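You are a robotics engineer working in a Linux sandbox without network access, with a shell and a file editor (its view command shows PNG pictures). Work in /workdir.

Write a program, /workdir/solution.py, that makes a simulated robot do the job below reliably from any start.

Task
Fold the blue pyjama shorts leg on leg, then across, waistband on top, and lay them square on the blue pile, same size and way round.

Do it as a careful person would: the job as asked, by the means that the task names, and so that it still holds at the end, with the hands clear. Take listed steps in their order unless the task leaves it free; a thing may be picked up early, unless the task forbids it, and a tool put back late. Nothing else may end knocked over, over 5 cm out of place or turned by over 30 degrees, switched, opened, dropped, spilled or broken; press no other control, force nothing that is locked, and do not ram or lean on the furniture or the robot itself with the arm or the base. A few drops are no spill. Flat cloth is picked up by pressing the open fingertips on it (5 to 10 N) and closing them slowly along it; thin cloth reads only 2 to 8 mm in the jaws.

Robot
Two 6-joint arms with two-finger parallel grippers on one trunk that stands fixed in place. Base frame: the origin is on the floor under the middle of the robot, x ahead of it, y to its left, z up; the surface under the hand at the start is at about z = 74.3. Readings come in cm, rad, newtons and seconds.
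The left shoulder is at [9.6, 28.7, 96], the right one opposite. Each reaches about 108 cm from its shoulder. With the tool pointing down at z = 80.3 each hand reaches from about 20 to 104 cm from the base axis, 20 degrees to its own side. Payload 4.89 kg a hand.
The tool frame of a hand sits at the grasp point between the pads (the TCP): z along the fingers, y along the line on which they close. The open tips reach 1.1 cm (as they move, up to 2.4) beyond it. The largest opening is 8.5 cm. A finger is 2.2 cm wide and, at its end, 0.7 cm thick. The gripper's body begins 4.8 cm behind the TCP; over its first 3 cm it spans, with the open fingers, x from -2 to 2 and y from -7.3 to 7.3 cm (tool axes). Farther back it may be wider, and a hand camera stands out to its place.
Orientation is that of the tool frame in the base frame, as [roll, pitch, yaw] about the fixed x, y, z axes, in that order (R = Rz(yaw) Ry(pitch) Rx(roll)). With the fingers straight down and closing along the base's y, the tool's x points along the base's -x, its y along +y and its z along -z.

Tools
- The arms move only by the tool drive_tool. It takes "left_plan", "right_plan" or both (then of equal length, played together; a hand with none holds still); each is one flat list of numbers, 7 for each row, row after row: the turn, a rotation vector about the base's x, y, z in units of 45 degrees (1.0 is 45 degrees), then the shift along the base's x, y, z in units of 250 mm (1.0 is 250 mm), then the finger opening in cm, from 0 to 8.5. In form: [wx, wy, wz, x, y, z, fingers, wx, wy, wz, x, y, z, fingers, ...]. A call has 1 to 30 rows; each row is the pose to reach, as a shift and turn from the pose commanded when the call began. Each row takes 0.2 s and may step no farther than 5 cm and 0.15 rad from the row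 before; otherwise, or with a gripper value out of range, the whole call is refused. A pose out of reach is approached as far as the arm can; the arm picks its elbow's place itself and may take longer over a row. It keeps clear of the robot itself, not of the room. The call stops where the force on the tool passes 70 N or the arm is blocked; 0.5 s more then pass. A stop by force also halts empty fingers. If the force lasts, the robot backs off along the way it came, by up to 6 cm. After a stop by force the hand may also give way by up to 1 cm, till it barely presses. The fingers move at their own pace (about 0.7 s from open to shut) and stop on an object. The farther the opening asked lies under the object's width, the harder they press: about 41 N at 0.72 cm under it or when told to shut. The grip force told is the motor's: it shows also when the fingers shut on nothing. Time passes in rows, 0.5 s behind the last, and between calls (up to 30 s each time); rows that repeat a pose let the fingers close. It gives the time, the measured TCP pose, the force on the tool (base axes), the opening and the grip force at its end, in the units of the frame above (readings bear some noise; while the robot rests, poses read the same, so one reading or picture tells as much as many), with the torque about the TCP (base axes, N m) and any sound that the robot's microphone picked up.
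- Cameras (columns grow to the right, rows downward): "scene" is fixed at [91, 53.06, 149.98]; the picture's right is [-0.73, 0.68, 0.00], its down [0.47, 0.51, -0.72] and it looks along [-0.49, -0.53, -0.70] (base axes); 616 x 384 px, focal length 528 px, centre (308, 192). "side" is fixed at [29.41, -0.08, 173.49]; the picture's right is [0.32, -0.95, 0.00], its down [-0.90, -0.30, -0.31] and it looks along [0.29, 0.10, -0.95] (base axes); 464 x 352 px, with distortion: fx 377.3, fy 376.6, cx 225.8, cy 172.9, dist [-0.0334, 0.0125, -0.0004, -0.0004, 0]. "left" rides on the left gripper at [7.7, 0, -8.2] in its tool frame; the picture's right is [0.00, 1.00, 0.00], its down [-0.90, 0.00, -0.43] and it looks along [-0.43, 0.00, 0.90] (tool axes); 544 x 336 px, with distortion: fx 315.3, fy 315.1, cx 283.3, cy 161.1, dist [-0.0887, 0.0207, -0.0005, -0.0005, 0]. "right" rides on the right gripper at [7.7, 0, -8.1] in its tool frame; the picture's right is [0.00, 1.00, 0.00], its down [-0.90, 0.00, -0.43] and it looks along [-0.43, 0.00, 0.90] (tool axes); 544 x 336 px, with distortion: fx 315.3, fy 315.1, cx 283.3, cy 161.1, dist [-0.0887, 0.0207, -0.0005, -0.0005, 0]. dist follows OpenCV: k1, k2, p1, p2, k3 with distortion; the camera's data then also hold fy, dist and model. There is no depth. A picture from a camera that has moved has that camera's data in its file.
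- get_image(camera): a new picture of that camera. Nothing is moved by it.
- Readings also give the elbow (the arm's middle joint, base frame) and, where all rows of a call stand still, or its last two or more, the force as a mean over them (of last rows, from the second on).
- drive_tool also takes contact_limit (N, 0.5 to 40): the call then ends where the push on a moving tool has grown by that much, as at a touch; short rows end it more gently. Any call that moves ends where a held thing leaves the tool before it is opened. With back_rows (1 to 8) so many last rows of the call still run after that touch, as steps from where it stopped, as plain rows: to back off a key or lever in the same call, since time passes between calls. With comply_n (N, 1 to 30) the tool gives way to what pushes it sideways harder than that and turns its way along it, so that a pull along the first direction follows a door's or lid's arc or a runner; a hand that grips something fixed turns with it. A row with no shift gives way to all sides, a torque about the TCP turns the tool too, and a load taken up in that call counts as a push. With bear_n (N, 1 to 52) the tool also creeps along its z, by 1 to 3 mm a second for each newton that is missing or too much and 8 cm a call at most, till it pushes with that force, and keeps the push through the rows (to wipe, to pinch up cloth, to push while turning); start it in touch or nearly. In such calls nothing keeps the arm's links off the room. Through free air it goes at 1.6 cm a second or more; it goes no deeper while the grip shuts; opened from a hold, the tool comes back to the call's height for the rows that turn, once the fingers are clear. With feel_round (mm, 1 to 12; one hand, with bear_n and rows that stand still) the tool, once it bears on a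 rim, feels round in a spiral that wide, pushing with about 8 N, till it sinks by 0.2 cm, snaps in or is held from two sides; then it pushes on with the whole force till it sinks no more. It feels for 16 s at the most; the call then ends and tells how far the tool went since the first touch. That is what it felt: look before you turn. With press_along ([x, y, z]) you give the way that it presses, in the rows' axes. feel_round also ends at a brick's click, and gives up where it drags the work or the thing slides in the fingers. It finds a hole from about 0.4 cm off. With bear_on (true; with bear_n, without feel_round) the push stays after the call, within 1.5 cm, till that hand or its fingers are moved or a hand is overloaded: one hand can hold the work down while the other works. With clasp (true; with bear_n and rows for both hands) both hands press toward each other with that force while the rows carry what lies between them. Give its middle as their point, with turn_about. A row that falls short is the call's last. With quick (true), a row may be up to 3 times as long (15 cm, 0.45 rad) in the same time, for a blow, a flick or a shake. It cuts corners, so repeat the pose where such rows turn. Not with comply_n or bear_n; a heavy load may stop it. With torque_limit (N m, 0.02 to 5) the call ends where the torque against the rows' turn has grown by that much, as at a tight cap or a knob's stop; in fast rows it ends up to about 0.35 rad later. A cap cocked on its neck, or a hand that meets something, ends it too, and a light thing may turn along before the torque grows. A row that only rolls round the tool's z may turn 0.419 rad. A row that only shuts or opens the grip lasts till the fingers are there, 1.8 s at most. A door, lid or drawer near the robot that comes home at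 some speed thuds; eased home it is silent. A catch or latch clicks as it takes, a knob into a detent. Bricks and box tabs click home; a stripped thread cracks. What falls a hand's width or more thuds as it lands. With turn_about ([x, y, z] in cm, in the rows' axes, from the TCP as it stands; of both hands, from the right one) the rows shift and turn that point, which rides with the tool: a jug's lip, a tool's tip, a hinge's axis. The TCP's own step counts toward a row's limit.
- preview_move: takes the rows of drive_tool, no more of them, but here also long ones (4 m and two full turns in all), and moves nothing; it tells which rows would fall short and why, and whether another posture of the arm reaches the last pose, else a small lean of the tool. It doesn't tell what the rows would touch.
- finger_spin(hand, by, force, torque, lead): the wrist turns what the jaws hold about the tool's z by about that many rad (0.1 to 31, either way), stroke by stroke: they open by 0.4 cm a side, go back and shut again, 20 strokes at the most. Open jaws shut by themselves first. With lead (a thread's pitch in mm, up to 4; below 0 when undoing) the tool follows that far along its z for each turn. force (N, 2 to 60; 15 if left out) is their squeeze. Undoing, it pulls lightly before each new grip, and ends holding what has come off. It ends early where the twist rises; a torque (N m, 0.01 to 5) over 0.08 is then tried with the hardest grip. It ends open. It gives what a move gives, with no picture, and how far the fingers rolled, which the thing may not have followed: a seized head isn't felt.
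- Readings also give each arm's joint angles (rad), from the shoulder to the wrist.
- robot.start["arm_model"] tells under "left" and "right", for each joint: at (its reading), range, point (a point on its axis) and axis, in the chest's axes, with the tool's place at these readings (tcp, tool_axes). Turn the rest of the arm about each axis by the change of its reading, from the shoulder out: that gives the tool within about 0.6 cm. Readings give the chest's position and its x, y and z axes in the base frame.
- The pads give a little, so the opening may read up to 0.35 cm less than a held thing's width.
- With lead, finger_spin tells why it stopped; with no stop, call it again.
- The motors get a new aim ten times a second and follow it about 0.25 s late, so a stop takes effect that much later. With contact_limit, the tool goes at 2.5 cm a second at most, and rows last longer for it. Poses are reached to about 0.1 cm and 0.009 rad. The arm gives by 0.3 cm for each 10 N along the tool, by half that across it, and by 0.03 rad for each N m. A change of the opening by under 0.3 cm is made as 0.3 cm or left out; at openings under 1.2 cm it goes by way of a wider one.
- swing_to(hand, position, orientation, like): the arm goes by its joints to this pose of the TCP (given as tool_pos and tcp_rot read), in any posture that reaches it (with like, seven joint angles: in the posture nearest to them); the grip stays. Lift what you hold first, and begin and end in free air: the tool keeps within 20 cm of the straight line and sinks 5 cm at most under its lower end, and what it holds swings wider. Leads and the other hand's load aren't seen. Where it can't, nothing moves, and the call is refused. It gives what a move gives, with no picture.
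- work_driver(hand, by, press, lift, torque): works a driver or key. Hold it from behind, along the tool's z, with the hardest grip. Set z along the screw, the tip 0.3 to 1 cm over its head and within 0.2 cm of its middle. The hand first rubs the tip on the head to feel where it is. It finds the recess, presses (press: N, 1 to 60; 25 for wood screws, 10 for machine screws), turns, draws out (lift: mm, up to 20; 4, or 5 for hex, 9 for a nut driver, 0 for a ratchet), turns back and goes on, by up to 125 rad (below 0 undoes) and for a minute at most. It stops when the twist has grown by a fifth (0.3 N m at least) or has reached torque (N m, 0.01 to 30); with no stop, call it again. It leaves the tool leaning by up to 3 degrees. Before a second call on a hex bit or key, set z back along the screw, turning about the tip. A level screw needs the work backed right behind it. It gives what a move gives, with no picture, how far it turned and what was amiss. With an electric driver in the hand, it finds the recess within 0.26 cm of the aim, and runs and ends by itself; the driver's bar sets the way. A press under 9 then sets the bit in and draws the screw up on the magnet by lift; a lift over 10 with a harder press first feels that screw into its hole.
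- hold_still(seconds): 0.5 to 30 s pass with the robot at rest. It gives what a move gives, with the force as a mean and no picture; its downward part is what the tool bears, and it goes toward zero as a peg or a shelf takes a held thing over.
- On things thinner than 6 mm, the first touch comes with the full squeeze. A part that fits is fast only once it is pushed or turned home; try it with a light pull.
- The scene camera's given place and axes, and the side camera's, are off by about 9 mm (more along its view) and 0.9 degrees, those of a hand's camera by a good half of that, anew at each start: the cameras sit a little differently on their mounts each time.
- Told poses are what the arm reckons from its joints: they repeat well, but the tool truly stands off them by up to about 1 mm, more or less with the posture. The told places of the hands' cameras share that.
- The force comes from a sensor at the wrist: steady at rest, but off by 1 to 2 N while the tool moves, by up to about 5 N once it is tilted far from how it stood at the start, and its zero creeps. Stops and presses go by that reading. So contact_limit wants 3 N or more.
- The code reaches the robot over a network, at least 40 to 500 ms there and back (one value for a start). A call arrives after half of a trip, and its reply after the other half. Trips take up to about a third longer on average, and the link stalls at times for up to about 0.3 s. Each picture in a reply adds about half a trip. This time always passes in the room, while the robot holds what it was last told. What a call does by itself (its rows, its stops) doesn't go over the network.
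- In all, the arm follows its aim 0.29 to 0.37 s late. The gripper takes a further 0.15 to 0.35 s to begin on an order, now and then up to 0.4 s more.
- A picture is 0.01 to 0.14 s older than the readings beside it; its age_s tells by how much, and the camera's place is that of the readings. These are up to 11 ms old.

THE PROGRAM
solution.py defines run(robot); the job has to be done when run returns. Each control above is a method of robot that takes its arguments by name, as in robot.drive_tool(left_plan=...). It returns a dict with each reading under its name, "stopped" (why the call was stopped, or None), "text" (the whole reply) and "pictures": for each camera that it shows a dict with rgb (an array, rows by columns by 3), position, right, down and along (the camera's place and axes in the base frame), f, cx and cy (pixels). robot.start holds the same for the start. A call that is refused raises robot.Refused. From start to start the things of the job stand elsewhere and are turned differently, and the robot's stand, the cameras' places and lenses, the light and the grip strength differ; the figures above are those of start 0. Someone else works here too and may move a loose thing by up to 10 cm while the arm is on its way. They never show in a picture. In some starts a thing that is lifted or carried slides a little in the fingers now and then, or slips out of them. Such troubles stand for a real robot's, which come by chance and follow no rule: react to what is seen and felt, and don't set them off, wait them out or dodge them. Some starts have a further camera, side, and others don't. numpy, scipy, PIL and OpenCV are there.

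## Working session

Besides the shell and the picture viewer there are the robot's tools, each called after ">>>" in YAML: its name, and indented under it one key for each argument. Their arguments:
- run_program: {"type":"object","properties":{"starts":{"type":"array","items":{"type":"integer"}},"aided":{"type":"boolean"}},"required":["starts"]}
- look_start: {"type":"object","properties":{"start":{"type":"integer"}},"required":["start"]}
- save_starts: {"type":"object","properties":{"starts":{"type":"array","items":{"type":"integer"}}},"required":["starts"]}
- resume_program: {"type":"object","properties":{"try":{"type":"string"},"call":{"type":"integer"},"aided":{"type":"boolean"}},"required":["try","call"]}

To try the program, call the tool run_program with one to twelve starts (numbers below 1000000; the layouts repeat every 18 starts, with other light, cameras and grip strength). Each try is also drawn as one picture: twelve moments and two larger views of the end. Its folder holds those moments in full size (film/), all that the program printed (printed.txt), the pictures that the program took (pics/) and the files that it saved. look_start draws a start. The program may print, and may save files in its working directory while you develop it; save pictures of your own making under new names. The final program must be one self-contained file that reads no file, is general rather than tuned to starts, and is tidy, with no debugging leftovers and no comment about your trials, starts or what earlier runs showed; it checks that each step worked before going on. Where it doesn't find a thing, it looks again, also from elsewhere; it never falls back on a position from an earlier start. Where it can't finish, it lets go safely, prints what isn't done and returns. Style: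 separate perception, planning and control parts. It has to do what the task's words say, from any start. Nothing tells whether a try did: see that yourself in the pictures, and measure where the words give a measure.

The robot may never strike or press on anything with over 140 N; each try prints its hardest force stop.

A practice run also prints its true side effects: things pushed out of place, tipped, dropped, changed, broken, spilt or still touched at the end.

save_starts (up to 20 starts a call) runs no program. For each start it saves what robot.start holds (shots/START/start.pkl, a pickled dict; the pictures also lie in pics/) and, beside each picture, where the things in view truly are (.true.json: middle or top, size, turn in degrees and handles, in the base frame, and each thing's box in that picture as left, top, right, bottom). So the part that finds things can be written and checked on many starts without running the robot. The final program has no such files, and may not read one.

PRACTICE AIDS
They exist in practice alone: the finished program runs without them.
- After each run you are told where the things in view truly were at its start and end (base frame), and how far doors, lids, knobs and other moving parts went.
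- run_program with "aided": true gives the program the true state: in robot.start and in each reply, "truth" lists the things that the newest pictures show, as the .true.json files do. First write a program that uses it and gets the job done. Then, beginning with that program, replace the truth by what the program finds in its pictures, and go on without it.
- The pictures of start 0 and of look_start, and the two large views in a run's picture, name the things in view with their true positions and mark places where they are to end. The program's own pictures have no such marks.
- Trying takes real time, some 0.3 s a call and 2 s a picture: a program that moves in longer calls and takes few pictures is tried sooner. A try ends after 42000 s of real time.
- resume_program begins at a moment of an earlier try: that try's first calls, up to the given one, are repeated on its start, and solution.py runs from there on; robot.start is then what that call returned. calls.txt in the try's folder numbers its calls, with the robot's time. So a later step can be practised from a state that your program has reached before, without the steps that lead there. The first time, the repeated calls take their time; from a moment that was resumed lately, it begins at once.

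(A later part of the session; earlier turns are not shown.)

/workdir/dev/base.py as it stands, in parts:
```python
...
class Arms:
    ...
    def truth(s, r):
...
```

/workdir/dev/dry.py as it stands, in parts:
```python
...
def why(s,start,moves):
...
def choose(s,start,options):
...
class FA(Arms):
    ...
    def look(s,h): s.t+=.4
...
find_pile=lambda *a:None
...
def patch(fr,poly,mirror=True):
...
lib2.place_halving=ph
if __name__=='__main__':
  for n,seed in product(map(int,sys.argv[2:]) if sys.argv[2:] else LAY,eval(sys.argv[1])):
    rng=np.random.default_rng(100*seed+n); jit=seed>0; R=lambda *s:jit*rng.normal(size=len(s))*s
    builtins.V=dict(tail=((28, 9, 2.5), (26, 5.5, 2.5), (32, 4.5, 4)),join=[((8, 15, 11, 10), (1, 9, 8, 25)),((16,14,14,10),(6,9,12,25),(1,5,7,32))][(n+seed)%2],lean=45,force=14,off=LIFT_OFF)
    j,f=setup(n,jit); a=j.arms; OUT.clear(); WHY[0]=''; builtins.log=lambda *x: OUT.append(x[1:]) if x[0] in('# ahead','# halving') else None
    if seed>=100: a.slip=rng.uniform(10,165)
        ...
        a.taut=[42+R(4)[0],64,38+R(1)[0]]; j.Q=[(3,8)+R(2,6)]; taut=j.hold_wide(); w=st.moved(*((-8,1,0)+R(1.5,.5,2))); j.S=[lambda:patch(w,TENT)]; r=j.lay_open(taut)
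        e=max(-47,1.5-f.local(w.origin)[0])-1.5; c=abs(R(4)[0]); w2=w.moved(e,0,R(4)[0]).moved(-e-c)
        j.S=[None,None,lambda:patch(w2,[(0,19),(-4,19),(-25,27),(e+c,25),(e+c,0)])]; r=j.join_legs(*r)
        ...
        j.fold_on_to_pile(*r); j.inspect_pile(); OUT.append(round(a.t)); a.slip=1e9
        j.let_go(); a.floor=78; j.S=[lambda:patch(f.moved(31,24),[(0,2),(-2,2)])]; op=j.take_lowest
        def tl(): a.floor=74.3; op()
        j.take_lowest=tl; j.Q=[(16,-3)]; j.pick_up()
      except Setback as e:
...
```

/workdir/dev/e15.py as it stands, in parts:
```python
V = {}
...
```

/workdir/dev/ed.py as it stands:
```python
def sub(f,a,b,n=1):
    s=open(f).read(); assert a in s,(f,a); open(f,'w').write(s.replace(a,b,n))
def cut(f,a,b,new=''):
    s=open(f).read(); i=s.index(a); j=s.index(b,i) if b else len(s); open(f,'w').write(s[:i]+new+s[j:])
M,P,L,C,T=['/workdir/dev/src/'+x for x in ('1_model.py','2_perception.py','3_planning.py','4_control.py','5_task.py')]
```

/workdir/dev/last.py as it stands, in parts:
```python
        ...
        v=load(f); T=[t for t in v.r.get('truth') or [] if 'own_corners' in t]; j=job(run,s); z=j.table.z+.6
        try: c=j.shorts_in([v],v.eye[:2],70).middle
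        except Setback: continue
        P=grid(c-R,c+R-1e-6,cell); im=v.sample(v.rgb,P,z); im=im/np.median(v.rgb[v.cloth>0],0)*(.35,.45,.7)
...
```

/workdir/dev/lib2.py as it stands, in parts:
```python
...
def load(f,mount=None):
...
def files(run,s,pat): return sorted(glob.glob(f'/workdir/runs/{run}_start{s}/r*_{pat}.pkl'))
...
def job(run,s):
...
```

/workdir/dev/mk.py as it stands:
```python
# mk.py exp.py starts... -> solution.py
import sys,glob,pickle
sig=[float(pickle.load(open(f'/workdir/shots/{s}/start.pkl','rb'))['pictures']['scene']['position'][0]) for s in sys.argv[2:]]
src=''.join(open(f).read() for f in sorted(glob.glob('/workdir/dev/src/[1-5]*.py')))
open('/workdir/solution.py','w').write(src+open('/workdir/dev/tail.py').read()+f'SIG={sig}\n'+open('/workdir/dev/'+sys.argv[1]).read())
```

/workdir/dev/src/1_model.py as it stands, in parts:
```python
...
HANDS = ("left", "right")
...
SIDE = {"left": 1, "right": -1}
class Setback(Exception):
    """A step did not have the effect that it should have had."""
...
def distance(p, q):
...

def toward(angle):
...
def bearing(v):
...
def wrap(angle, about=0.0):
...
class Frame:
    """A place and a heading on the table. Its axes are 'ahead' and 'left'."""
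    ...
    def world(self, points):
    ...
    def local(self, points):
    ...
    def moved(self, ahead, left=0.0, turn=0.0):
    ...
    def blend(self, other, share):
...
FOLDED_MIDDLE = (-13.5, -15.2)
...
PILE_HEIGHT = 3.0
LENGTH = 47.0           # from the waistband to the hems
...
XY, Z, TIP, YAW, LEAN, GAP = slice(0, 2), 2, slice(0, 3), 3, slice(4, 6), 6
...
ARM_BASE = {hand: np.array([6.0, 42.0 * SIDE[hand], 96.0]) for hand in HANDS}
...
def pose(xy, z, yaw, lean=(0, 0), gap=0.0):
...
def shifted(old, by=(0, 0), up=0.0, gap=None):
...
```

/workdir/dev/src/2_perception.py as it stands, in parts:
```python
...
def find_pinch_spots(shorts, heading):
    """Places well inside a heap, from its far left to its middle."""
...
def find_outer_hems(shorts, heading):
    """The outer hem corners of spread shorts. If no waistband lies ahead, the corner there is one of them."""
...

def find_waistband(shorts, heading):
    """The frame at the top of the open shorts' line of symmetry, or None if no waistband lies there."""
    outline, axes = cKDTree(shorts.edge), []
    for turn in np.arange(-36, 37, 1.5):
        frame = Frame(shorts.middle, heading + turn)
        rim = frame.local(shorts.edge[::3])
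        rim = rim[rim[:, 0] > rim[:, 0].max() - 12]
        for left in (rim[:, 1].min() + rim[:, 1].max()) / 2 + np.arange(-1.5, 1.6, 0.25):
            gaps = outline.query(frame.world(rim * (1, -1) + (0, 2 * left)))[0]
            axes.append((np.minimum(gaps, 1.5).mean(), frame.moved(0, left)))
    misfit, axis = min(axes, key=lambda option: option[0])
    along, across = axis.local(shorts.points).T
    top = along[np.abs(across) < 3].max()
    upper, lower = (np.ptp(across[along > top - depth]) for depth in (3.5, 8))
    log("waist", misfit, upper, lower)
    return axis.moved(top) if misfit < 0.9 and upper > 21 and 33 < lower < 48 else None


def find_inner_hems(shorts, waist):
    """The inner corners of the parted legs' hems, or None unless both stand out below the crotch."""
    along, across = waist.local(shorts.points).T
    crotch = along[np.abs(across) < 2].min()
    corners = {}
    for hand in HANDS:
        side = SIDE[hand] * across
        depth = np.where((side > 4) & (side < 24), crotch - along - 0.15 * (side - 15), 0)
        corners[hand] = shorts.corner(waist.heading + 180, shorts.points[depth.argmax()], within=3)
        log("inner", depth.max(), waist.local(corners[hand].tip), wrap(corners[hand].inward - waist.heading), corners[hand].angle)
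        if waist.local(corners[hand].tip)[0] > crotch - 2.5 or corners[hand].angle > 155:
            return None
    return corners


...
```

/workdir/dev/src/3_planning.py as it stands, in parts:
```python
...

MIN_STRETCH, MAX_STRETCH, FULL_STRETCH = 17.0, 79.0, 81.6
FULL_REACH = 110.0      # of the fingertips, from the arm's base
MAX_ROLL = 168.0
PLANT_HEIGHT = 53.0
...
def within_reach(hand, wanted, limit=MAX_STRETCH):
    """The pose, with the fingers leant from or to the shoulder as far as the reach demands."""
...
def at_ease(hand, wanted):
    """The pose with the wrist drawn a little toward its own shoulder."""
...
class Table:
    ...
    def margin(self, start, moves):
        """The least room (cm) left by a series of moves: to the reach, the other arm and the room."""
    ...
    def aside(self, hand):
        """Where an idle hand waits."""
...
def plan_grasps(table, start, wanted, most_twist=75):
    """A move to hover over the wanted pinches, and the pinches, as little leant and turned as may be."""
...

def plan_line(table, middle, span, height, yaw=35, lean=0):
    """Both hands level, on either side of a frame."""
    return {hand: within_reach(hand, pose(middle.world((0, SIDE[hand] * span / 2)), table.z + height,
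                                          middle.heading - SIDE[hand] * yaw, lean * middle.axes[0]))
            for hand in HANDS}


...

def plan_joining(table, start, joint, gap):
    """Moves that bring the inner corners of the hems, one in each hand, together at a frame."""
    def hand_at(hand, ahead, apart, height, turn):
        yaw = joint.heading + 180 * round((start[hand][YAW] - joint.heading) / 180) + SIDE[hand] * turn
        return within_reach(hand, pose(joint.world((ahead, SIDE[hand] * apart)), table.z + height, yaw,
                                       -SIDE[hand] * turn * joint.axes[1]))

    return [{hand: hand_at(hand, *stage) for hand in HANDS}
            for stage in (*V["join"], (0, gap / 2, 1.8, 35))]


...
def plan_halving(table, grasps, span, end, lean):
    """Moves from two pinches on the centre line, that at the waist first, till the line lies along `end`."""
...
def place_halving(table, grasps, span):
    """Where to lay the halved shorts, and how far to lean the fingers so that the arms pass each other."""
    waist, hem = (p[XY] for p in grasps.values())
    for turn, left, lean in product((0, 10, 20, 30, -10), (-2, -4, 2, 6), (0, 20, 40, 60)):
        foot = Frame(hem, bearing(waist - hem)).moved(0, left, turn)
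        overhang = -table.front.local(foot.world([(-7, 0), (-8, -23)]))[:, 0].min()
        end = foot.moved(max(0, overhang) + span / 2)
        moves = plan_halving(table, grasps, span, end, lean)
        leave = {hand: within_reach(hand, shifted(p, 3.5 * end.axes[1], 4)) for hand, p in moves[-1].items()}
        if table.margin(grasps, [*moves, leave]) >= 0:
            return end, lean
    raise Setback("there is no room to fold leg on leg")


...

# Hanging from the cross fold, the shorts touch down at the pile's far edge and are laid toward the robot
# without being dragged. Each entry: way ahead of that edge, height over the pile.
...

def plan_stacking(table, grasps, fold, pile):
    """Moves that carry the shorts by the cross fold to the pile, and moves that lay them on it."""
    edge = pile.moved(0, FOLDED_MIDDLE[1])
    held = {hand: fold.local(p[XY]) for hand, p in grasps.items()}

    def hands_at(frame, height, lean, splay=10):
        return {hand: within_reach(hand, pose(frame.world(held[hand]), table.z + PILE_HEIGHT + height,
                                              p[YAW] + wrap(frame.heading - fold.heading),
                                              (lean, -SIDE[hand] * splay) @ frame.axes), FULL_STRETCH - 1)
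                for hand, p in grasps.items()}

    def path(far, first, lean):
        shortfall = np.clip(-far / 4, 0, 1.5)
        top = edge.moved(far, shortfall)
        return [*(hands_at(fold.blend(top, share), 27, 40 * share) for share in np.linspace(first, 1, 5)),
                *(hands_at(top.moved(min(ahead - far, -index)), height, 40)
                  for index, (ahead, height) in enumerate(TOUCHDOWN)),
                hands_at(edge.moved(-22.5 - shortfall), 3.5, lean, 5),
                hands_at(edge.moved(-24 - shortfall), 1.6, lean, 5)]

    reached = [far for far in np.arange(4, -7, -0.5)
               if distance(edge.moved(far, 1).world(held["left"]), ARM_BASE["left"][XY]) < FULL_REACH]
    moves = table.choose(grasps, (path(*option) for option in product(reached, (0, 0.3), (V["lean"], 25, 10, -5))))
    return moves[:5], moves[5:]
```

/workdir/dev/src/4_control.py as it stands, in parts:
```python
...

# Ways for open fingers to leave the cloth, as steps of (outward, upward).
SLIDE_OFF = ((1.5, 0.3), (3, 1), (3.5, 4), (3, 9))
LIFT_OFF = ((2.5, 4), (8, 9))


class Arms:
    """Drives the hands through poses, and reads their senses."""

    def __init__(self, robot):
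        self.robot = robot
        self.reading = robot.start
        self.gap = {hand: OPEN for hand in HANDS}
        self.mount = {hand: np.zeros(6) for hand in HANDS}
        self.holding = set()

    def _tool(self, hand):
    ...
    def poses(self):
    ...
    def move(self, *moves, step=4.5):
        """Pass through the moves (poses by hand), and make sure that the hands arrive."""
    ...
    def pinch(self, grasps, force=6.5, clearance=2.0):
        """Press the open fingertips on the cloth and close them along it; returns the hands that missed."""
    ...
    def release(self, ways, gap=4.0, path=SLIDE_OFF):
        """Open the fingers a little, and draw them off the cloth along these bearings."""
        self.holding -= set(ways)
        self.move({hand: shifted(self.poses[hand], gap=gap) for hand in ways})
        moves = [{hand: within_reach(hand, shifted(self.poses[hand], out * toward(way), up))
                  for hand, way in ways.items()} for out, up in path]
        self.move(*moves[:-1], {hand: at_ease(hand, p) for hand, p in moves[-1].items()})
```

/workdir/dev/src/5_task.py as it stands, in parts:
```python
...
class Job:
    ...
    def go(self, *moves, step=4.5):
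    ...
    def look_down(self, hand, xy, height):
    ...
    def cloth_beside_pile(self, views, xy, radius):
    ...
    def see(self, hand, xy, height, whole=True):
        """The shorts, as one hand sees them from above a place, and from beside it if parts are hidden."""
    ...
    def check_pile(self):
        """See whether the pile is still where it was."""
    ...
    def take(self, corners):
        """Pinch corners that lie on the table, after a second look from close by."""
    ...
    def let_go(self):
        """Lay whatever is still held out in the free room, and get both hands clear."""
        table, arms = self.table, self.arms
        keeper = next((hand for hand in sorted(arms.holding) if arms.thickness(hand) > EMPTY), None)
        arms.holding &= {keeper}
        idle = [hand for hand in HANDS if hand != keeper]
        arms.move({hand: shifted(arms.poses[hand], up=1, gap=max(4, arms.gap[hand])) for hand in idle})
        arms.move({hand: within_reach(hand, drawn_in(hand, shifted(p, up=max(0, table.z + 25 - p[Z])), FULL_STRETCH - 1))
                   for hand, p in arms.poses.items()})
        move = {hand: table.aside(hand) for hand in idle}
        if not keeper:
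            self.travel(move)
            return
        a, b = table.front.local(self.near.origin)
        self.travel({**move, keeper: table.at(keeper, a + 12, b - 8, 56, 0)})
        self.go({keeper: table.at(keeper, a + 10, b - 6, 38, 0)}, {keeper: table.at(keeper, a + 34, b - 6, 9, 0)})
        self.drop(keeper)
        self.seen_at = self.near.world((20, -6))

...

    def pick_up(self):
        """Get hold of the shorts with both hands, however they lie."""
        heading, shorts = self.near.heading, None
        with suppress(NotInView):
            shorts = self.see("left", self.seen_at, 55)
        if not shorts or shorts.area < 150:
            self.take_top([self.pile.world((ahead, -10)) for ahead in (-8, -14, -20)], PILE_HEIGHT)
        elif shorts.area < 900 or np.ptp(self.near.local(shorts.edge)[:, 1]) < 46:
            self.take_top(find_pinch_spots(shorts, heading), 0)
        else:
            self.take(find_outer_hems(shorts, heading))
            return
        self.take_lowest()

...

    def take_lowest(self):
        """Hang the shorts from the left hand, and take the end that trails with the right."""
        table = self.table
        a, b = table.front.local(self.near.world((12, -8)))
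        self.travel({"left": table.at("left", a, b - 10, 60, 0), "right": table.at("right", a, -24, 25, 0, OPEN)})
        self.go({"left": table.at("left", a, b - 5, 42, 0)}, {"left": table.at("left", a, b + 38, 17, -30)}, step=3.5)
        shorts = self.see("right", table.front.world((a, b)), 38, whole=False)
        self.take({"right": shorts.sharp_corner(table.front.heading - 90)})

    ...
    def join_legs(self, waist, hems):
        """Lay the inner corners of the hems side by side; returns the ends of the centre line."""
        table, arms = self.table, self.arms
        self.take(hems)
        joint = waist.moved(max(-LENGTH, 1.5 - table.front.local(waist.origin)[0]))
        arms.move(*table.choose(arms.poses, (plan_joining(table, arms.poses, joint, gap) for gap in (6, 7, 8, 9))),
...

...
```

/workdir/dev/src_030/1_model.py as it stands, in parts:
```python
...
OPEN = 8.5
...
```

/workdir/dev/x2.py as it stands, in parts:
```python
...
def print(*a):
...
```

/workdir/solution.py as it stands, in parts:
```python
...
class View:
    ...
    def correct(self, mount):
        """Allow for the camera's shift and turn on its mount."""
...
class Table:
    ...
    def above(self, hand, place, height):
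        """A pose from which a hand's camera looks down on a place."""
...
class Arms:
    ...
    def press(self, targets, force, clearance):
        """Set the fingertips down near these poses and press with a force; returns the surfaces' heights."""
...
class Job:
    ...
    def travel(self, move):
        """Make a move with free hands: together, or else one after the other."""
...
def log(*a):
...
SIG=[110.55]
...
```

```bash
cd /workdir/dev && cat > x.py <<'E'
from ed import *
cut(C,'\n# Ways for open fingers','\n\nclass Arms','')
sub(L,'''def plan_line(''','''# Ways for open fingers to leave the cloth, as steps of (outward, upward).
SLIDE_OFF = ((1.5, 0.3), (3, 1), (3.5, 4), (3, 9))
LIFT_OFF = ((2.5, 4), (8, 9))


def plan_leaving(poses, ways, path=SLIDE_OFF):
    """Moves that draw hands off the cloth, each along its bearing."""
    moves = [{hand: within_reach(hand, shifted(poses[hand], out * toward(way), up)) for hand, way in ways.items()}
             for out, up in path]
    return [*moves[:-1], {hand: at_ease(hand, p) for hand, p in moves[-1].items()}]


def plan_line(''')
cut(C,'        moves = [{hand: within_reach(hand, shifted(self.poses[hand], out',None,'        self.move(*plan_leaving(self.poses, ways, path))\n')
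cut(L,'        leave = {hand','            return end, lean','''        if table.margin(grasps, moves + plan_leaving(moves[-1], dict.fromkeys(HANDS, end.heading + 90))) >= 0:
''')
sub(L,"\nFULL_REACH = 110.0      # of the fingertips, from the arm's base","")
sub(L,'def plan_joining','''def place_joint(table, waist):
    """Where the hems are to meet: on the centre line if may be, but on the table and in reach."""
    for turn in range(0, 15, 2):
        line = waist.moved(0, 0, turn)
        joint = line.moved(max(-LENGTH, 1.5 - table.front.local(waist.origin)[0]))
        if distance(joint.world((2, 0)), ARM_BASE["right"][XY]) < 94:
            break
    return joint


def plan_joining''')
sub(T,"joint = waist.moved(max(-LENGTH, 1.5 - table.front.local(waist.origin)[0]))","joint = place_joint(table, waist)")
cut(L,'# Hanging from the cross fold',None,'''def plan_stacking(table, grasps, fold, pile):
    """Moves that carry the shorts by the cross fold to the pile's far edge, and moves that lay them down.

    They are laid toward the robot without dragging, which would shift the pile. Where the left arm falls
    short of the far edge, its hand keeps to the left and low, so that the cloth slants on to the pile.
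    """
    edge = pile.moved(0, FOLDED_MIDDLE[1])

    def hands_at(frame, height, lean, slant=0):
        return {hand: within_reach(hand, pose(frame.world(fold.local(p[XY])),
                                              table.z + PILE_HEIGHT + height - 1.2 * SIDE[hand] * slant,
                                              p[YAW] + wrap(frame.heading - fold.heading),
                                              (lean, -7 * SIDE[hand]) @ frame.axes), FULL_STRETCH - 1)
                for hand, p in grasps.items()}

    def path(far, first, lean):
        slant = np.clip((1 - far) / 5, 0, 1.2)
        top, touch, rest = (edge.moved(ahead + 1.4 * share, 3.3 * share, 7 * share)
                            for ahead, share in ((far, slant), (min(0, far - 1), 0.8 * slant), (-9, 0.5 * slant)))
        moves = [*(hands_at(fold.blend(top, share), 27, 40 * share, slant) for share in np.linspace(first, 1, 5)),
                 hands_at(top, 22.5, 40, slant), hands_at(touch, 19.5, 40, slant), hands_at(rest, 16.5, 40),
                 hands_at(edge.moved(-22.5 - slant), 3.5, lean), hands_at(edge.moved(-24 - slant), 1.6, lean)]
        return moves + plan_leaving(moves[-1], dict.fromkeys(HANDS, pile.heading + 180), V["off"])

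    options = product((4, 2, *np.arange(0, -7, -0.5)), (0, 0.3), (V["lean"], 25, 10, -5))
    moves = table.choose(grasps, (path(*option) for option in options))
    return moves[:5], moves[5:10]
''')
cut(T,'    def pick_up','    def take_lowest','''    def find_shorts(self):
        """The shorts on the table; if they lie on the pile, they are taken off it first."""
        with suppress(NotInView):
            shorts = self.see("left", self.seen_at, 55)
            if shorts.area > 200:
                return shorts
        self.go({"left": self.table.aside("left")})
        self.take_top("right", self.pile.world([(-8, -10), (-15, -15), (-21, -8)]), PILE_HEIGHT)
        self.let_go()
        self.check_pile()
        return self.see("left", self.seen_at, 55)

    def pick_up(self):
        """Get hold of the shorts with both hands, however they lie."""
        shorts, heading = self.find_shorts(), self.near.heading
        if shorts.area > 900 and np.ptp(self.near.local(shorts.edge)[:, 1]) > 46:
            self.take(find_outer_hems(shorts, heading))
        else:
            self.take_top("left", find_pinch_spots(shorts, heading), 0)
            self.take_lowest()

    def take_top(self, hand, spots, level):
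        """Pinch the uppermost cloth at the first of these spots that gives a hold."""
        table, arms = self.table, self.arms
        for spot in spots:
            hover, grasp = plan_grasps(table, arms.poses, {hand: pose(spot, table.z + level, self.near.heading, gap=4)})
            arms.move(hover, {hand: shifted(hover[hand], up=-2, gap=4)})
            if not arms.pinch(grasp, clearance=4.5, force=4):
                return
        raise Setback("the shorts would not be pinched")

''')
s=open('dry.py').read()
s=s.replace("j.S=[lambda:patch(f.moved(31,24),[(0,2),(-2,2)])]; op=j.take_lowest","j.S=[lambda:patch(f.moved(31,24),[(0,2),(-2,2)]),lambda:patch(j.near.moved(35,-6),[(0,10),(-35,10)])]; op=j.check_pile").replace("j.take_lowest=tl","j.check_pile=tl").replace("off=LIFT_OFF","off=((3,3),(3,9))")
s=s.replace("w2=w.moved(e,0,R(4)[0]).moved(-e-c)","w2=place_joint(j.table,w).moved(-1.5,0,R(4)[0]).moved(-e-c)")
open('dry.py','w').write(s)
E
python x.py; (python dry.py 'range(0,3)' > a.txt & python dry.py 'range(3,6)' > b.txt; wait); grep -E '^[0-9]+ 0 ' a.txt | cut -c1-200; cat a.txt b.txt | grep -B1 -E 'FAIL|MARGIN' | grep -v '^--' | cut -c1-260
```

```text
0 0 ok [ 3. 37.] -14 ('left', -14, 60) (array([ 4. , -4.2]),) 167
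1 0 ok [-0. 41.] 6 ('left', 6, 60) (array([ 4. , -4.2]),) 169
2 0 ok [ 4.71 33.  ] -2 ('left', -2, 0) (array([ 4. , -4.2]),) 167
4 0 ok [-9. 32.] -2 ('left', 28, 0) (array([ 4. , -4.2]),) 167
6 0 ok [ 1. 33.] -2 ('left', -2, 20) (array([-1. , -2.9]),) 168
7 0 ok [ 3.05 33.  ] -2 ('left', -2, 40) (array([ 4. , -4.2]),) 165
12 0 ok [-2. 37.] -10 ('left', 10, 0) (array([ 4. , -4.2]),) 169
13 0 ok [ 8.19 32.  ] -2 ('left', -2, 20) (array([ 4. , -4.2]),) 165
14 0 ok [ 3.96 38.  ] -14 ('left', -14, 20) (array([ 4. , -4.2]),) 168
15 0 ok [ 3. 34.] -2 ('left', -2, 0) (array([ 4. , -4.2]),) 167
16 0 ok [-11.  37.] -10 ('left', 0, 60) (array([ 4. , -4.2]),) 168
17 0 ok [-6. 34.] 2 ('left', 12, 40) (array([-4.4, -0.7]),) 169
16 0 ok [-11.  37.] -10 ('left', 0, 60) (array([ 4. , -4.2]),) 168
16 1 FAIL the legs do not lie side by side [-11.  34.] -14 ['join_legs'] 
16 2 FAIL the legs do not lie side by side [-11.  34.] -14 ['join_legs'] 
17 0 ok [-6. 34.] 2 ('left', 12, 40) (array([-4.4, -0.7]),) 169
17 1 FAIL the legs do not lie side by side [-8. 34.] 2 ['join_legs'] 
17 2 FAIL the legs do not lie side by side [-7. 33.] 2 ['join_legs'] 
0 5 ok [ 3. 37.] -14 ('right', -24, 0) (array([ 4. , -4.2]),) 170
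1 3 FAIL the legs do not lie side by side [ 0. 41.] 6 ['join_legs'] 
1 5 ok [ 0. 41.] 6 ('left', 9, 60) (array([ 4. , -4.2]),) 168
2 3 FAIL the legs do not lie side by side [ 4.67 33.  ] -2 ['join_legs'] 
7 4 ok [ 4.41 33.  ] -2 ('left', -1, 20) (array([ 4. , -4.2]),) 164
7 5 FAIL the legs do not lie side by side [ 3.97 33.  ] -2 ['join_legs'] 
12 3 FAIL the legs do not lie side by side [-3. 37.] -10 ['join_legs'] 
12 4 ok [-3. 37.] -10 ('left', 15, 0) (array([ 2. , -4.2]),) 168
12 5 FAIL the legs do not lie side by side [-1. 37.] -10 ['join_legs'] 
15 5 ok [ 3. 34.] -2 ('left', 5, 0) (array([ 4. , -4.2]),) 171
16 3 FAIL the legs do not lie side by side [-9. 37.] -10 ['join_legs'] 
16 5 ok [-11.  36.] -2 ('left', 17, 60) (array([ 4. , -4.2]),) 169
17 3 FAIL the arms have no room for the next move [-8. 34.] 2 ('left', 23, 0) ['fold_on_to_pile', 'plan_stacking', 'choose', 'choose'] m-0.1 apart 14.0@0/33 tool-tool str 63-81.7 32-80.1 roll 72 105 low 4.4
```

```bash
cd /workdir/dev && sed "s/if x\[0\] in('# ahead','# halving')/if x[0] in('waist','# tips','# joined')/" dry.py > x2.py && python x2.py '[3]' 1 2 | cut -c1-500; cat > t9.py <<'E'
from lib2 import *
for run in sys.argv[1:]:
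  for d in sorted(glob.glob(f'/workdir/runs/{run}_start*')):
    s=d.split('_start')[1]
    for pat in ('left_open','left_join'):
        try: j=job(run,s)
        except: continue
        V_=[v for v in map(load,files(run,s,pat)) if v.eye[2]>128]
        if not V_: continue
        o=[]; builtins.log=lambda *a:o.append(np.round(a[1:],1))
        p=j.cloth_beside_pile(V_[:2] if pat=='left_join' else V_[:1],V_[0].eye[:2],70)[0]; t0=time.time(); w=find_waistband(p,j.table.front.heading-5); dt=time.time()-t0
        t=[t for t in V_[0].r['truth'] if 'neck' in t][0]; c=np.array(t['own_corners'])[:,:2]
        print(run,s,pat,*o,w and (w.local(np.array(t['neck'][:2])).round(1),round(wrap(bearing(c[3]-c[2])-90-w.heading))),round(dt,1))
E
python t9.py 029 030
```

```text
1 3 FAIL the legs do not lie side by side [ 0. 41.] 6 (np.float64(0.09781150986749493), np.float64(38.00700969894754), np.float64(40.40074649938215)) (np.float64(0.20442129000002376), np.float64(7.602620878106052), np.float64(20.52987115002333)) (array([-1.7,  0.1]), array([-1.7, -0.1])) (1967, None) ['join_legs'] 
2 3 FAIL the legs do not lie side by side [ 4.67 33.  ] -2 (np.float64(0.17296506438381387), np.float64(38.03373258176293), np.float64(40.401980145234376)) (np.float64(0.21512093527272041), np.float64(7.6026296718951905), np.float64(20.529792555976535)) (array([-1.7,  0.1]), array([-1.7, -0.1])) (2155, None) ['join_legs'] 
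029 0 left_open [ 0.3 37.  41.6] (array([0.2, 0.2]), -1) 0.1
029 0 left_join [ 0.2 26.1 35.4] (array([0.2, 0.2]), -1) 0.1
029 1 left_open [ 0.6 36.  37.9] (array([0.2, 0.2]), -1) 0.1
029 1 left_join [ 0.5 29.1 34.5] (array([ 0., -1.]), -4) 0.1
029 12 left_open [ 0.3 36.9 38.4] (array([-0.2, -0.2]), -2) 0.1
029 12 left_join [ 0.3 33.6 36.8] (array([ 0.4, -0.1]), -1) 0.1
029 13 left_open [ 0.4 36.7 41.2] (array([-1.2, -0.2]), -7) 0.1
029 14 left_open [ 0.3 37.5 40.6] (array([ 0.3, -0.1]), 0) 0.1
029 14 left_join [ 0.3 26.9 36.1] (array([ 0.1, -0.3]), -2) 0.1
029 15 left_open [ 0.5 37.6 41.2] (array([ 0.2, -0.1]), 0) 0.1
029 16 left_open [ 0.3 37.2 40.7] (array([0.6, 0.2]), 0) 0.1
029 16 left_join [ 0.2 32.8 36. ] (array([0.8, 0.2]), 0) 0.1
029 17 left_open [ 0.2 37.9 41.2] (array([0.5, 0.2]), 0) 0.1
029 17 left_join [ 0.2 29.4 36.2] (array([0.6, 0. ]), 0) 0.1
029 2 left_open [ 0.4 37.5 39.8] (array([ 0.6, -0.1]), 0) 0.1
029 2 left_join [ 0.3 31.3 35.8] (array([0.5, 0.5]), 2) 0.1
029 4 left_open [ 0.2 37.7 41.6] (array([-0.1, -0.1]), 0) 0.1
029 4 left_join [ 0.3 24.6 35.8] (array([0.4, 0.5]), 1) 0.1
029 6 left_open [ 0.7 36.  37.9] (array([-2. , -0.5]), 1) 0.1
029 7 left_open [ 0.3 36.6 40.9] (array([0.3, 0. ]), 0) 0.1
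029 7 left_join [ 0.4 24.1 34.8] (array([0.5, 0.1]), -1) 0.1
030 0 left_open [ 0.2 37.4 41.1] (array([ 0.3, -0.4]), 0) 0.1
030 0 left_join [ 0.2 37.4 40.3] (array([ 0.2, -0.1]), 1) 0.1
030 13 left_open [ 0.2  8.  22.7] None 0.1
030 13 left_join [ 0.2 37.2 38.3] (array([0.4, 0.1]), 0) 0.1
030 14 left_open [ 0.2 38.1 41.5] (array([0.3, 0.3]), 1) 0.1
030 14 left_join [ 0.2 37.7 40.7] (array([0.2, 0.4]), 1) 0.1
030 15 left_open [ 0.2 37.2 40.6] (array([0.2, 0.2]), 1) 0.1
030 15 left_join [ 0.2 37.6 37.9] (array([ 0.1, -0.1]), 1) 0.1
030 16 left_open [ 0.2 36.8 41.6] (array([0.5, 0.1]), 0) 0.1
030 16 left_join [ 0.2  7.5 21.3] None 0.1
030 17 left_open [ 0.2 38.1 40.9] (array([ 0.2, -0.4]), 0) 0.1
030 17 left_join [ 0.2 38.1 41.3] (array([0.6, 0. ]), 1) 0.1
030 2 left_open [ 0.2 37.1 40.9] (array([ 0.5, -0.1]), 0) 0.1
030 2 left_join [ 0.2  6.3 20.4] None 0.1
030 4 left_open [ 0.2 36.7 39.5] (array([ 0.2, -0.4]), 0) 0.1
030 4 left_join [ 0.2  8.1 21.3] None 0.1
```

```bash
cd /workdir/dev && cat > x.py <<'E'
from ed import *
cut(P,'def find_waistband','def find_inner_hems','''def find_waistband(shorts, heading):
    """The frame at the top of the open shorts' line of symmetry, or None if no waistband lies there."""
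    outline, best, axis = cKDTree(shorts.edge), 0.8, None
    for turn in np.arange(-36, 37, 1.5):
        frame = Frame(shorts.middle, heading + turn)
        edge = frame.local(shorts.edge[::3])
        band, hips, rim = (edge[edge[:, 0] > edge[:, 0].max() - depth] for depth in (3.5, 8, 12))
        if np.ptp(band[:, 1]) < 27 or not 33 < np.ptp(hips[:, 1]) < 48:
            continue
        for left in (rim[:, 1].min() + rim[:, 1].max()) / 2 + np.arange(-1.5, 1.6, 0.25):
            misfit = np.minimum(outline.query(frame.world(rim * (1, -1) + (0, 2 * left)))[0], 1.5).mean()
            if misfit < best:
                best, axis = misfit, frame.moved(0, left)
    if not axis:
        return None
    along, across = axis.local(shorts.points).T
    return axis.moved(along[np.abs(across) < 3].max())


''')
sub(L,"79.0, 81.6","79.0, 81.9"); sub(L,"frame.axes), FULL_STRETCH - 1)","frame.axes), FULL_STRETCH - 1.5)"); sub(T,"FULL_STRETCH - 1))","FULL_STRETCH - 1.5))")
E
python x.py; python t9.py 030 | grep -c None; (python dry.py '[1,2,3,100,101,102]' > a.txt & python dry.py '[4,5,6,103,104,105]' > b.txt; wait);  cat a.txt b.txt | awk '/MARGIN/{print p} /FAIL|MARGIN/{print} {p=$0}' | sed 's/np.str_//' | cut -c1-260; grep '^17' a.txt | cut -c1-100
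```

```text
0
16 2 ok [-11.  34.] -14 ('left', 0, 60) 
    MARGIN move/release/fold_leg_on_leg m-1.1 apart 1.9@2/5 upper-tool str 67-73.4 78-78.9 roll 12 42 low 6.4 (array([ 4. , -4.2]),) 169
4 103 FAIL the hands do not reach both ends of the centre line [-11.  31.] -2 ['fold_leg_on_leg', 'plan_centre_grasps'] 
7 103 ok [ 3. 32.] -2 ('left', -7, 40) ('slip', ('right'), 'fold_leg_on_leg') 
    MARGIN move/let_go/<module> m-1.9 apart 1.1@7/8 elbow-tool str 66-70.8 53-57.8 roll 6 64 low 14.3
16 6 FAIL the hands do not reach both ends of the centre line [-11.  34.] -14 ['fold_leg_on_leg', 'plan_centre_grasps'] none
16 103 FAIL the hands do not reach both ends of the centre line [-11.  34.] -14 ['fold_leg_on_leg', 'plan_centre_grasps'] none
17 1 ok [-8. 34.] 2 ('left', 19, 20) (array([-6.4, -0.3]),) 170
17 2 ok [-7. 33.] 2 ('left', 23, 0) (array([-4.9, -0.3]),) 171
17 3 ok [-8. 34.] 2 ('left', 23, 0) (array([-6.4, -0.3]),) 170
17 100 ok [-6. 32.] 2 ('left', 24, 0) ('slip', np.str_('right'), 'fold_leg_on_leg')
17 101 ok [-5. 34.] 2 ('slip', np.str_('right'), 'hold_wide')
17 102 ok [-5. 32.] 2 ('left', 13, 20) ('slip', np.str_('right'), 'fold_leg_on_leg')
```

```bash
cd /workdir/dev && python - <<'E' > x2.py
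s=open('dry.py').read()
s=s.replace("if __name__=='__main__':","""opc=lib2.plan_centre_grasps
def pc(t,st,w,h):
    try: return opc(t,st,w,h)
    except Setback:
        print('W',w,'H',h,distance(w,ARM_BASE['left'][XY]),distance(h,ARM_BASE['right'][XY]),bearing(w-h))
        try: g=plan_grasps(t,st,{a:pose(p,74.2,bearing(w-h),gap=OPEN) for a,p in zip(HANDS,(w,h))},15)[1]
        except Setback: print('grasp',WHY); raise
        o=[]
        for turn,left,lean in product((0,10,20,30),(-2,2,6),(0,20,40,60)):
            foot=Frame(h,bearing(w-h)).moved(0,left,turn); ov=-t.front.local(foot.world([(-7, 0), (-8, -23)]))[:, 0].min(); m=plan_halving(t,g,38,foot.moved(max(0,ov)+19),lean); o.append((t.margin(g,m),turn,left,lean,why(t,g,m)))
        print(*sorted(o)[-3:],sep='\\n'); raise
lib2.plan_centre_grasps=pc
if __name__=='__main__':""")
print(s)
E
python x2.py '[6,103]' 4 16 | cut -c1-200
```

```text
4 6 ok [-7. 31.] -2 ('left', 9, 40) (array([ 4. , -4.2]),) 173
W [84.96 19.74] H [59.86 23.07] 82.04025201254548 84.47455869633906 -7.576042960641003
(np.float64(-1.3355959202438203), 30, 2, 20, 'm-1.3 apart 1.7@5/27 w2-w2 str 72-79.0 66-78.5 roll 59 49 low 4.9')
(np.float64(-1.2254806840783505), 30, -2, 20, 'm-1.2 apart 1.8@5/27 w2-w2 str 72-78.9 66-78.5 roll 61 51 low 4.9')
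(np.float64(-0.9481199881809452), 30, -2, 0, 'm-0.9 apart 2.1@5/26 w2-tool str 72-79.0 68-78.6 roll 63 50 low 3.4')
4 103 FAIL the hands do not reach both ends of the centre line [-11.  31.] -2 ['fold_leg_on_leg', 'pc', 'plan_centre_grasps'] 
W [64.06 38.32] H [44.88 42.82] 58.17975051608259 93.30610226874781 -13.190036992875536
(np.float64(-3.8785213955220055), 30, -2, 0, 'm-3.9 apart -0.9@3/24 w2-tool str 51-78.6 66-78.6 roll 48 57 low 3.4')
(np.float64(-3.8785213955220055), 30, 2, 0, 'm-3.9 apart -0.9@3/25 w2-tool str 51-78.1 68-79.0 roll 45 57 low 3.4')
(np.float64(-3.8785213955220055), 30, 6, 0, 'm-3.9 apart -0.9@3/25 w2-tool str 51-78.8 70-78.9 roll 43 57 low 2.3')
16 6 FAIL the hands do not reach both ends of the centre line [-11.  34.] -14 ['fold_leg_on_leg', 'pc', 'plan_centre_grasps'] none
W [69.46 42.2 ] H [46.96 42.12] 63.46387177286551 93.56639620632636 0.20015920304583346
(np.float64(-0.000513212157613907), 20, 2, 60, 'm-0.0 apart 3.0@7/31 w2-w2 str 52-78.8 63-78.6 roll 55 62 low 5.6')
(np.float64(-0.000513212157613907), 20, 6, 60, 'm-0.0 apart 3.0@7/32 w2-w2 str 52-78.8 63-78.9 roll 53 62 low 4.5')
(np.float64(-0.000513212157613907), 30, 6, 60, 'm-0.0 apart 3.0@7/32 w2-w2 str 52-78.9 63-78.5 roll 57 62 low 4.6')
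16 103 FAIL the hands do not reach both ends of the centre line [-11.  34.] -14 ['fold_leg_on_leg', 'pc', 'plan_centre_grasps'] none
```

```bash
cd /workdir/dev && cat > e8.py <<'E'
V = {}
ATTEMPTS = 5
class Enough(Exception): pass
def go(spy):
    j = spy.job = Job(spy); arms = j.arms
    k = int(np.argmin(abs(np.array(SIG) - spy.start["pictures"]["scene"]["position"][0])))
    vs = k % 2, k // 2 % 2, (k // 4 + k) % 2, int(k % 3 == 0)
    V.update(tail=[((28, 9, 2.5), (27, 4.5, 3)), ((28, 9, 2.5), (26, 5.5, 2.5), (31, 4.5, 4))][vs[0]], join=[((8, 15, 11, 10), (1, 9, 8, 25)), ((16, 14, 14, 10), (6, 9, 12, 25), (1, 5, 7, 32))][vs[1]],
             lean=(35, 45)[vs[2]], off=(SLIDE_OFF, ((2, 3), (3, 9)))[vs[2]], force=(14, 10)[vs[3]])
    log("variant", "".join(map(str, vs)))
    force = {2: "take_lowest", 3: "fold_leg_on_leg", 6: "inspect_pile", 7: "tighten3"}.get(k); state = dict(forced=False, n=0)
    def hook(name, tag):
        old = getattr(j, name)
        def new(*a):
            spy.tag = tag; r = old(*a)
            if name == "survey": log(j.table.z, j.table.front, j.table.depth, len(j.table.plants), j.table.plants.mean(0), j.pile)
            if name == "lay_open" and state["forced"] and k in (3, 6): raise Enough
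            if name == force and not state["forced"]:
                state["forced"] = True
                if name == "take_lowest": arms.holding.discard("left")
                raise Setback("FORCED")
            return r
        setattr(j, name, new)
    for name, tag in dict(survey="survey", pick_up="pick", take_lowest="lowest", hold_wide="wide", lay_open="open", join_legs="join", fold_leg_on_leg="halve", fold_on_to_pile="cross", inspect_pile="end").items(): hook(name, tag)
    old = arms.tighten
    def tighten(*a):
        old(*a)
        if spy.tag == "halve" and force == "tighten3" and not state["forced"]: state["forced"] = True; raise Setback("FORCED")
    arms.tighten = tighten
    j.do()
    c = j.pile.moved(-13.5, -15); spy.tag = "side"
    j.travel({"right": j.table.above("right", c.moved(0, -15, 90), 30)}); arms.look("right")
    log("# top", round(spy.truth["top_z"] - j.table.z, 1), round(spy.truth["centre"][2] - j.table.z, 1))
    if k in (0, 1, 5, 8):
        for at in ((-2, -14), (-25, -20), (-25, -8)):
            hover, g = plan_grasps(j.table, arms.poses, {"right": pose(j.pile.world(at), j.table.z + 4.1, j.pile.heading, gap=6)}); arms.move(hover); arms.press(g, 8, 2)
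            arms.move({"right": shifted(arms.poses["right"], up=5)})
        spy.tag = "pat"; j.look_down("right", c.origin, 50); log("# pat", round(spy.truth["top_z"] - j.table.z, 1), round(spy.truth["centre"][2] - j.table.z, 1))
E
python mk.py e8.py 0 1 3 5 6 8 9 10 11 12 16 17 && python -m pyflakes ../solution.py 2>&1 | head; python -c "import sys; sys.path.insert(0,'..'); import solution"; sed -i 's/j.shorts_in(\[v\],v.eye\[:2\],70).middle/j.cloth_beside_pile([v],v.eye[:2],70)[0].middle/; s/except Setback: continue/except IndexError: continue/' last.py; cat lg.py; python - <<'E'
from lib2 import *
builtins.log=print
for s in (0,4,16):
    j=job('030',s); vs=[load(f) for f in files('030',s,'right_survey')]; m=load(files('030',s,'right_*')[-1]).r['mount']
    for v in vs: v.correct(m)
    print(find_pile(vs[3:7],j.table.z+3,j.pile.world(FOLDED_MIDDLE)),j.pile)
E
```

```text
python3.13: No module named pyflakes
# lg.py run [starts] : compact digest of each log
import sys,glob,re
for d in sorted(glob.glob(f'/workdir/runs/{sys.argv[1]}_*'),key=lambda d:int(d.split('start')[1].split('_')[0])):
    s=d.split('start')[1]
    if sys.argv[2:] and s not in sys.argv[2:]: continue
    out=[]; L=open(d+'/log.txt').read().split('\n'); t=0
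    for l in L:
        if m:=re.match(r'\d+ t=(\d+)',l): t=m.group(1)
        if l.startswith('variant'): out.append('v'+l.split()[1])
        elif re.search(r'pinch n=1 ',l): out.append(l.split()[0]+':'+','.join(h+w+'/'+g for h,w,g in re.findall(r'\| (\w) .*? w([-\d.]+) g(\d+)',l)))
        elif l.startswith(('span','seam')): out.append('%s%.0f'%(l[:4],float(l.split()[1])))
        elif l.startswith('laid'): out.append('wd%.0f'%float(l.split()[2]))
        elif l.startswith('#'): out.append(l)
        elif re.match(r'  File.*, in (?!run|go|choose)',l): out.append('<'+l.split()[-1])
        elif 'Setback:' in l or 'Error' in l: out.append(l.split(':',1)[-1][:40])
    print(s,f't={t}',*out)
pilefit [np.float64(0.2835457092297454)]
Frame(origin=array([ 71.97, -14.75]), heading=np.float64(-14.968096661501683)) Frame(origin=array([ 71.9 , -14.72]), heading=-14.773871852667648)
pilefit [np.float64(0.3988943321596676)]
Frame(origin=array([ 90.69, -11.65]), heading=np.float64(15.217780617846266)) Frame(origin=array([ 90.67, -11.63]), heading=15.341563615445759)
pilefit [np.float64(0.3164549474155643)]
Frame(origin=array([87.63,  5.77]), heading=np.float64(-13.979140780413926)) Frame(origin=array([87.59,  5.85]), heading=-13.791066295406619)
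```

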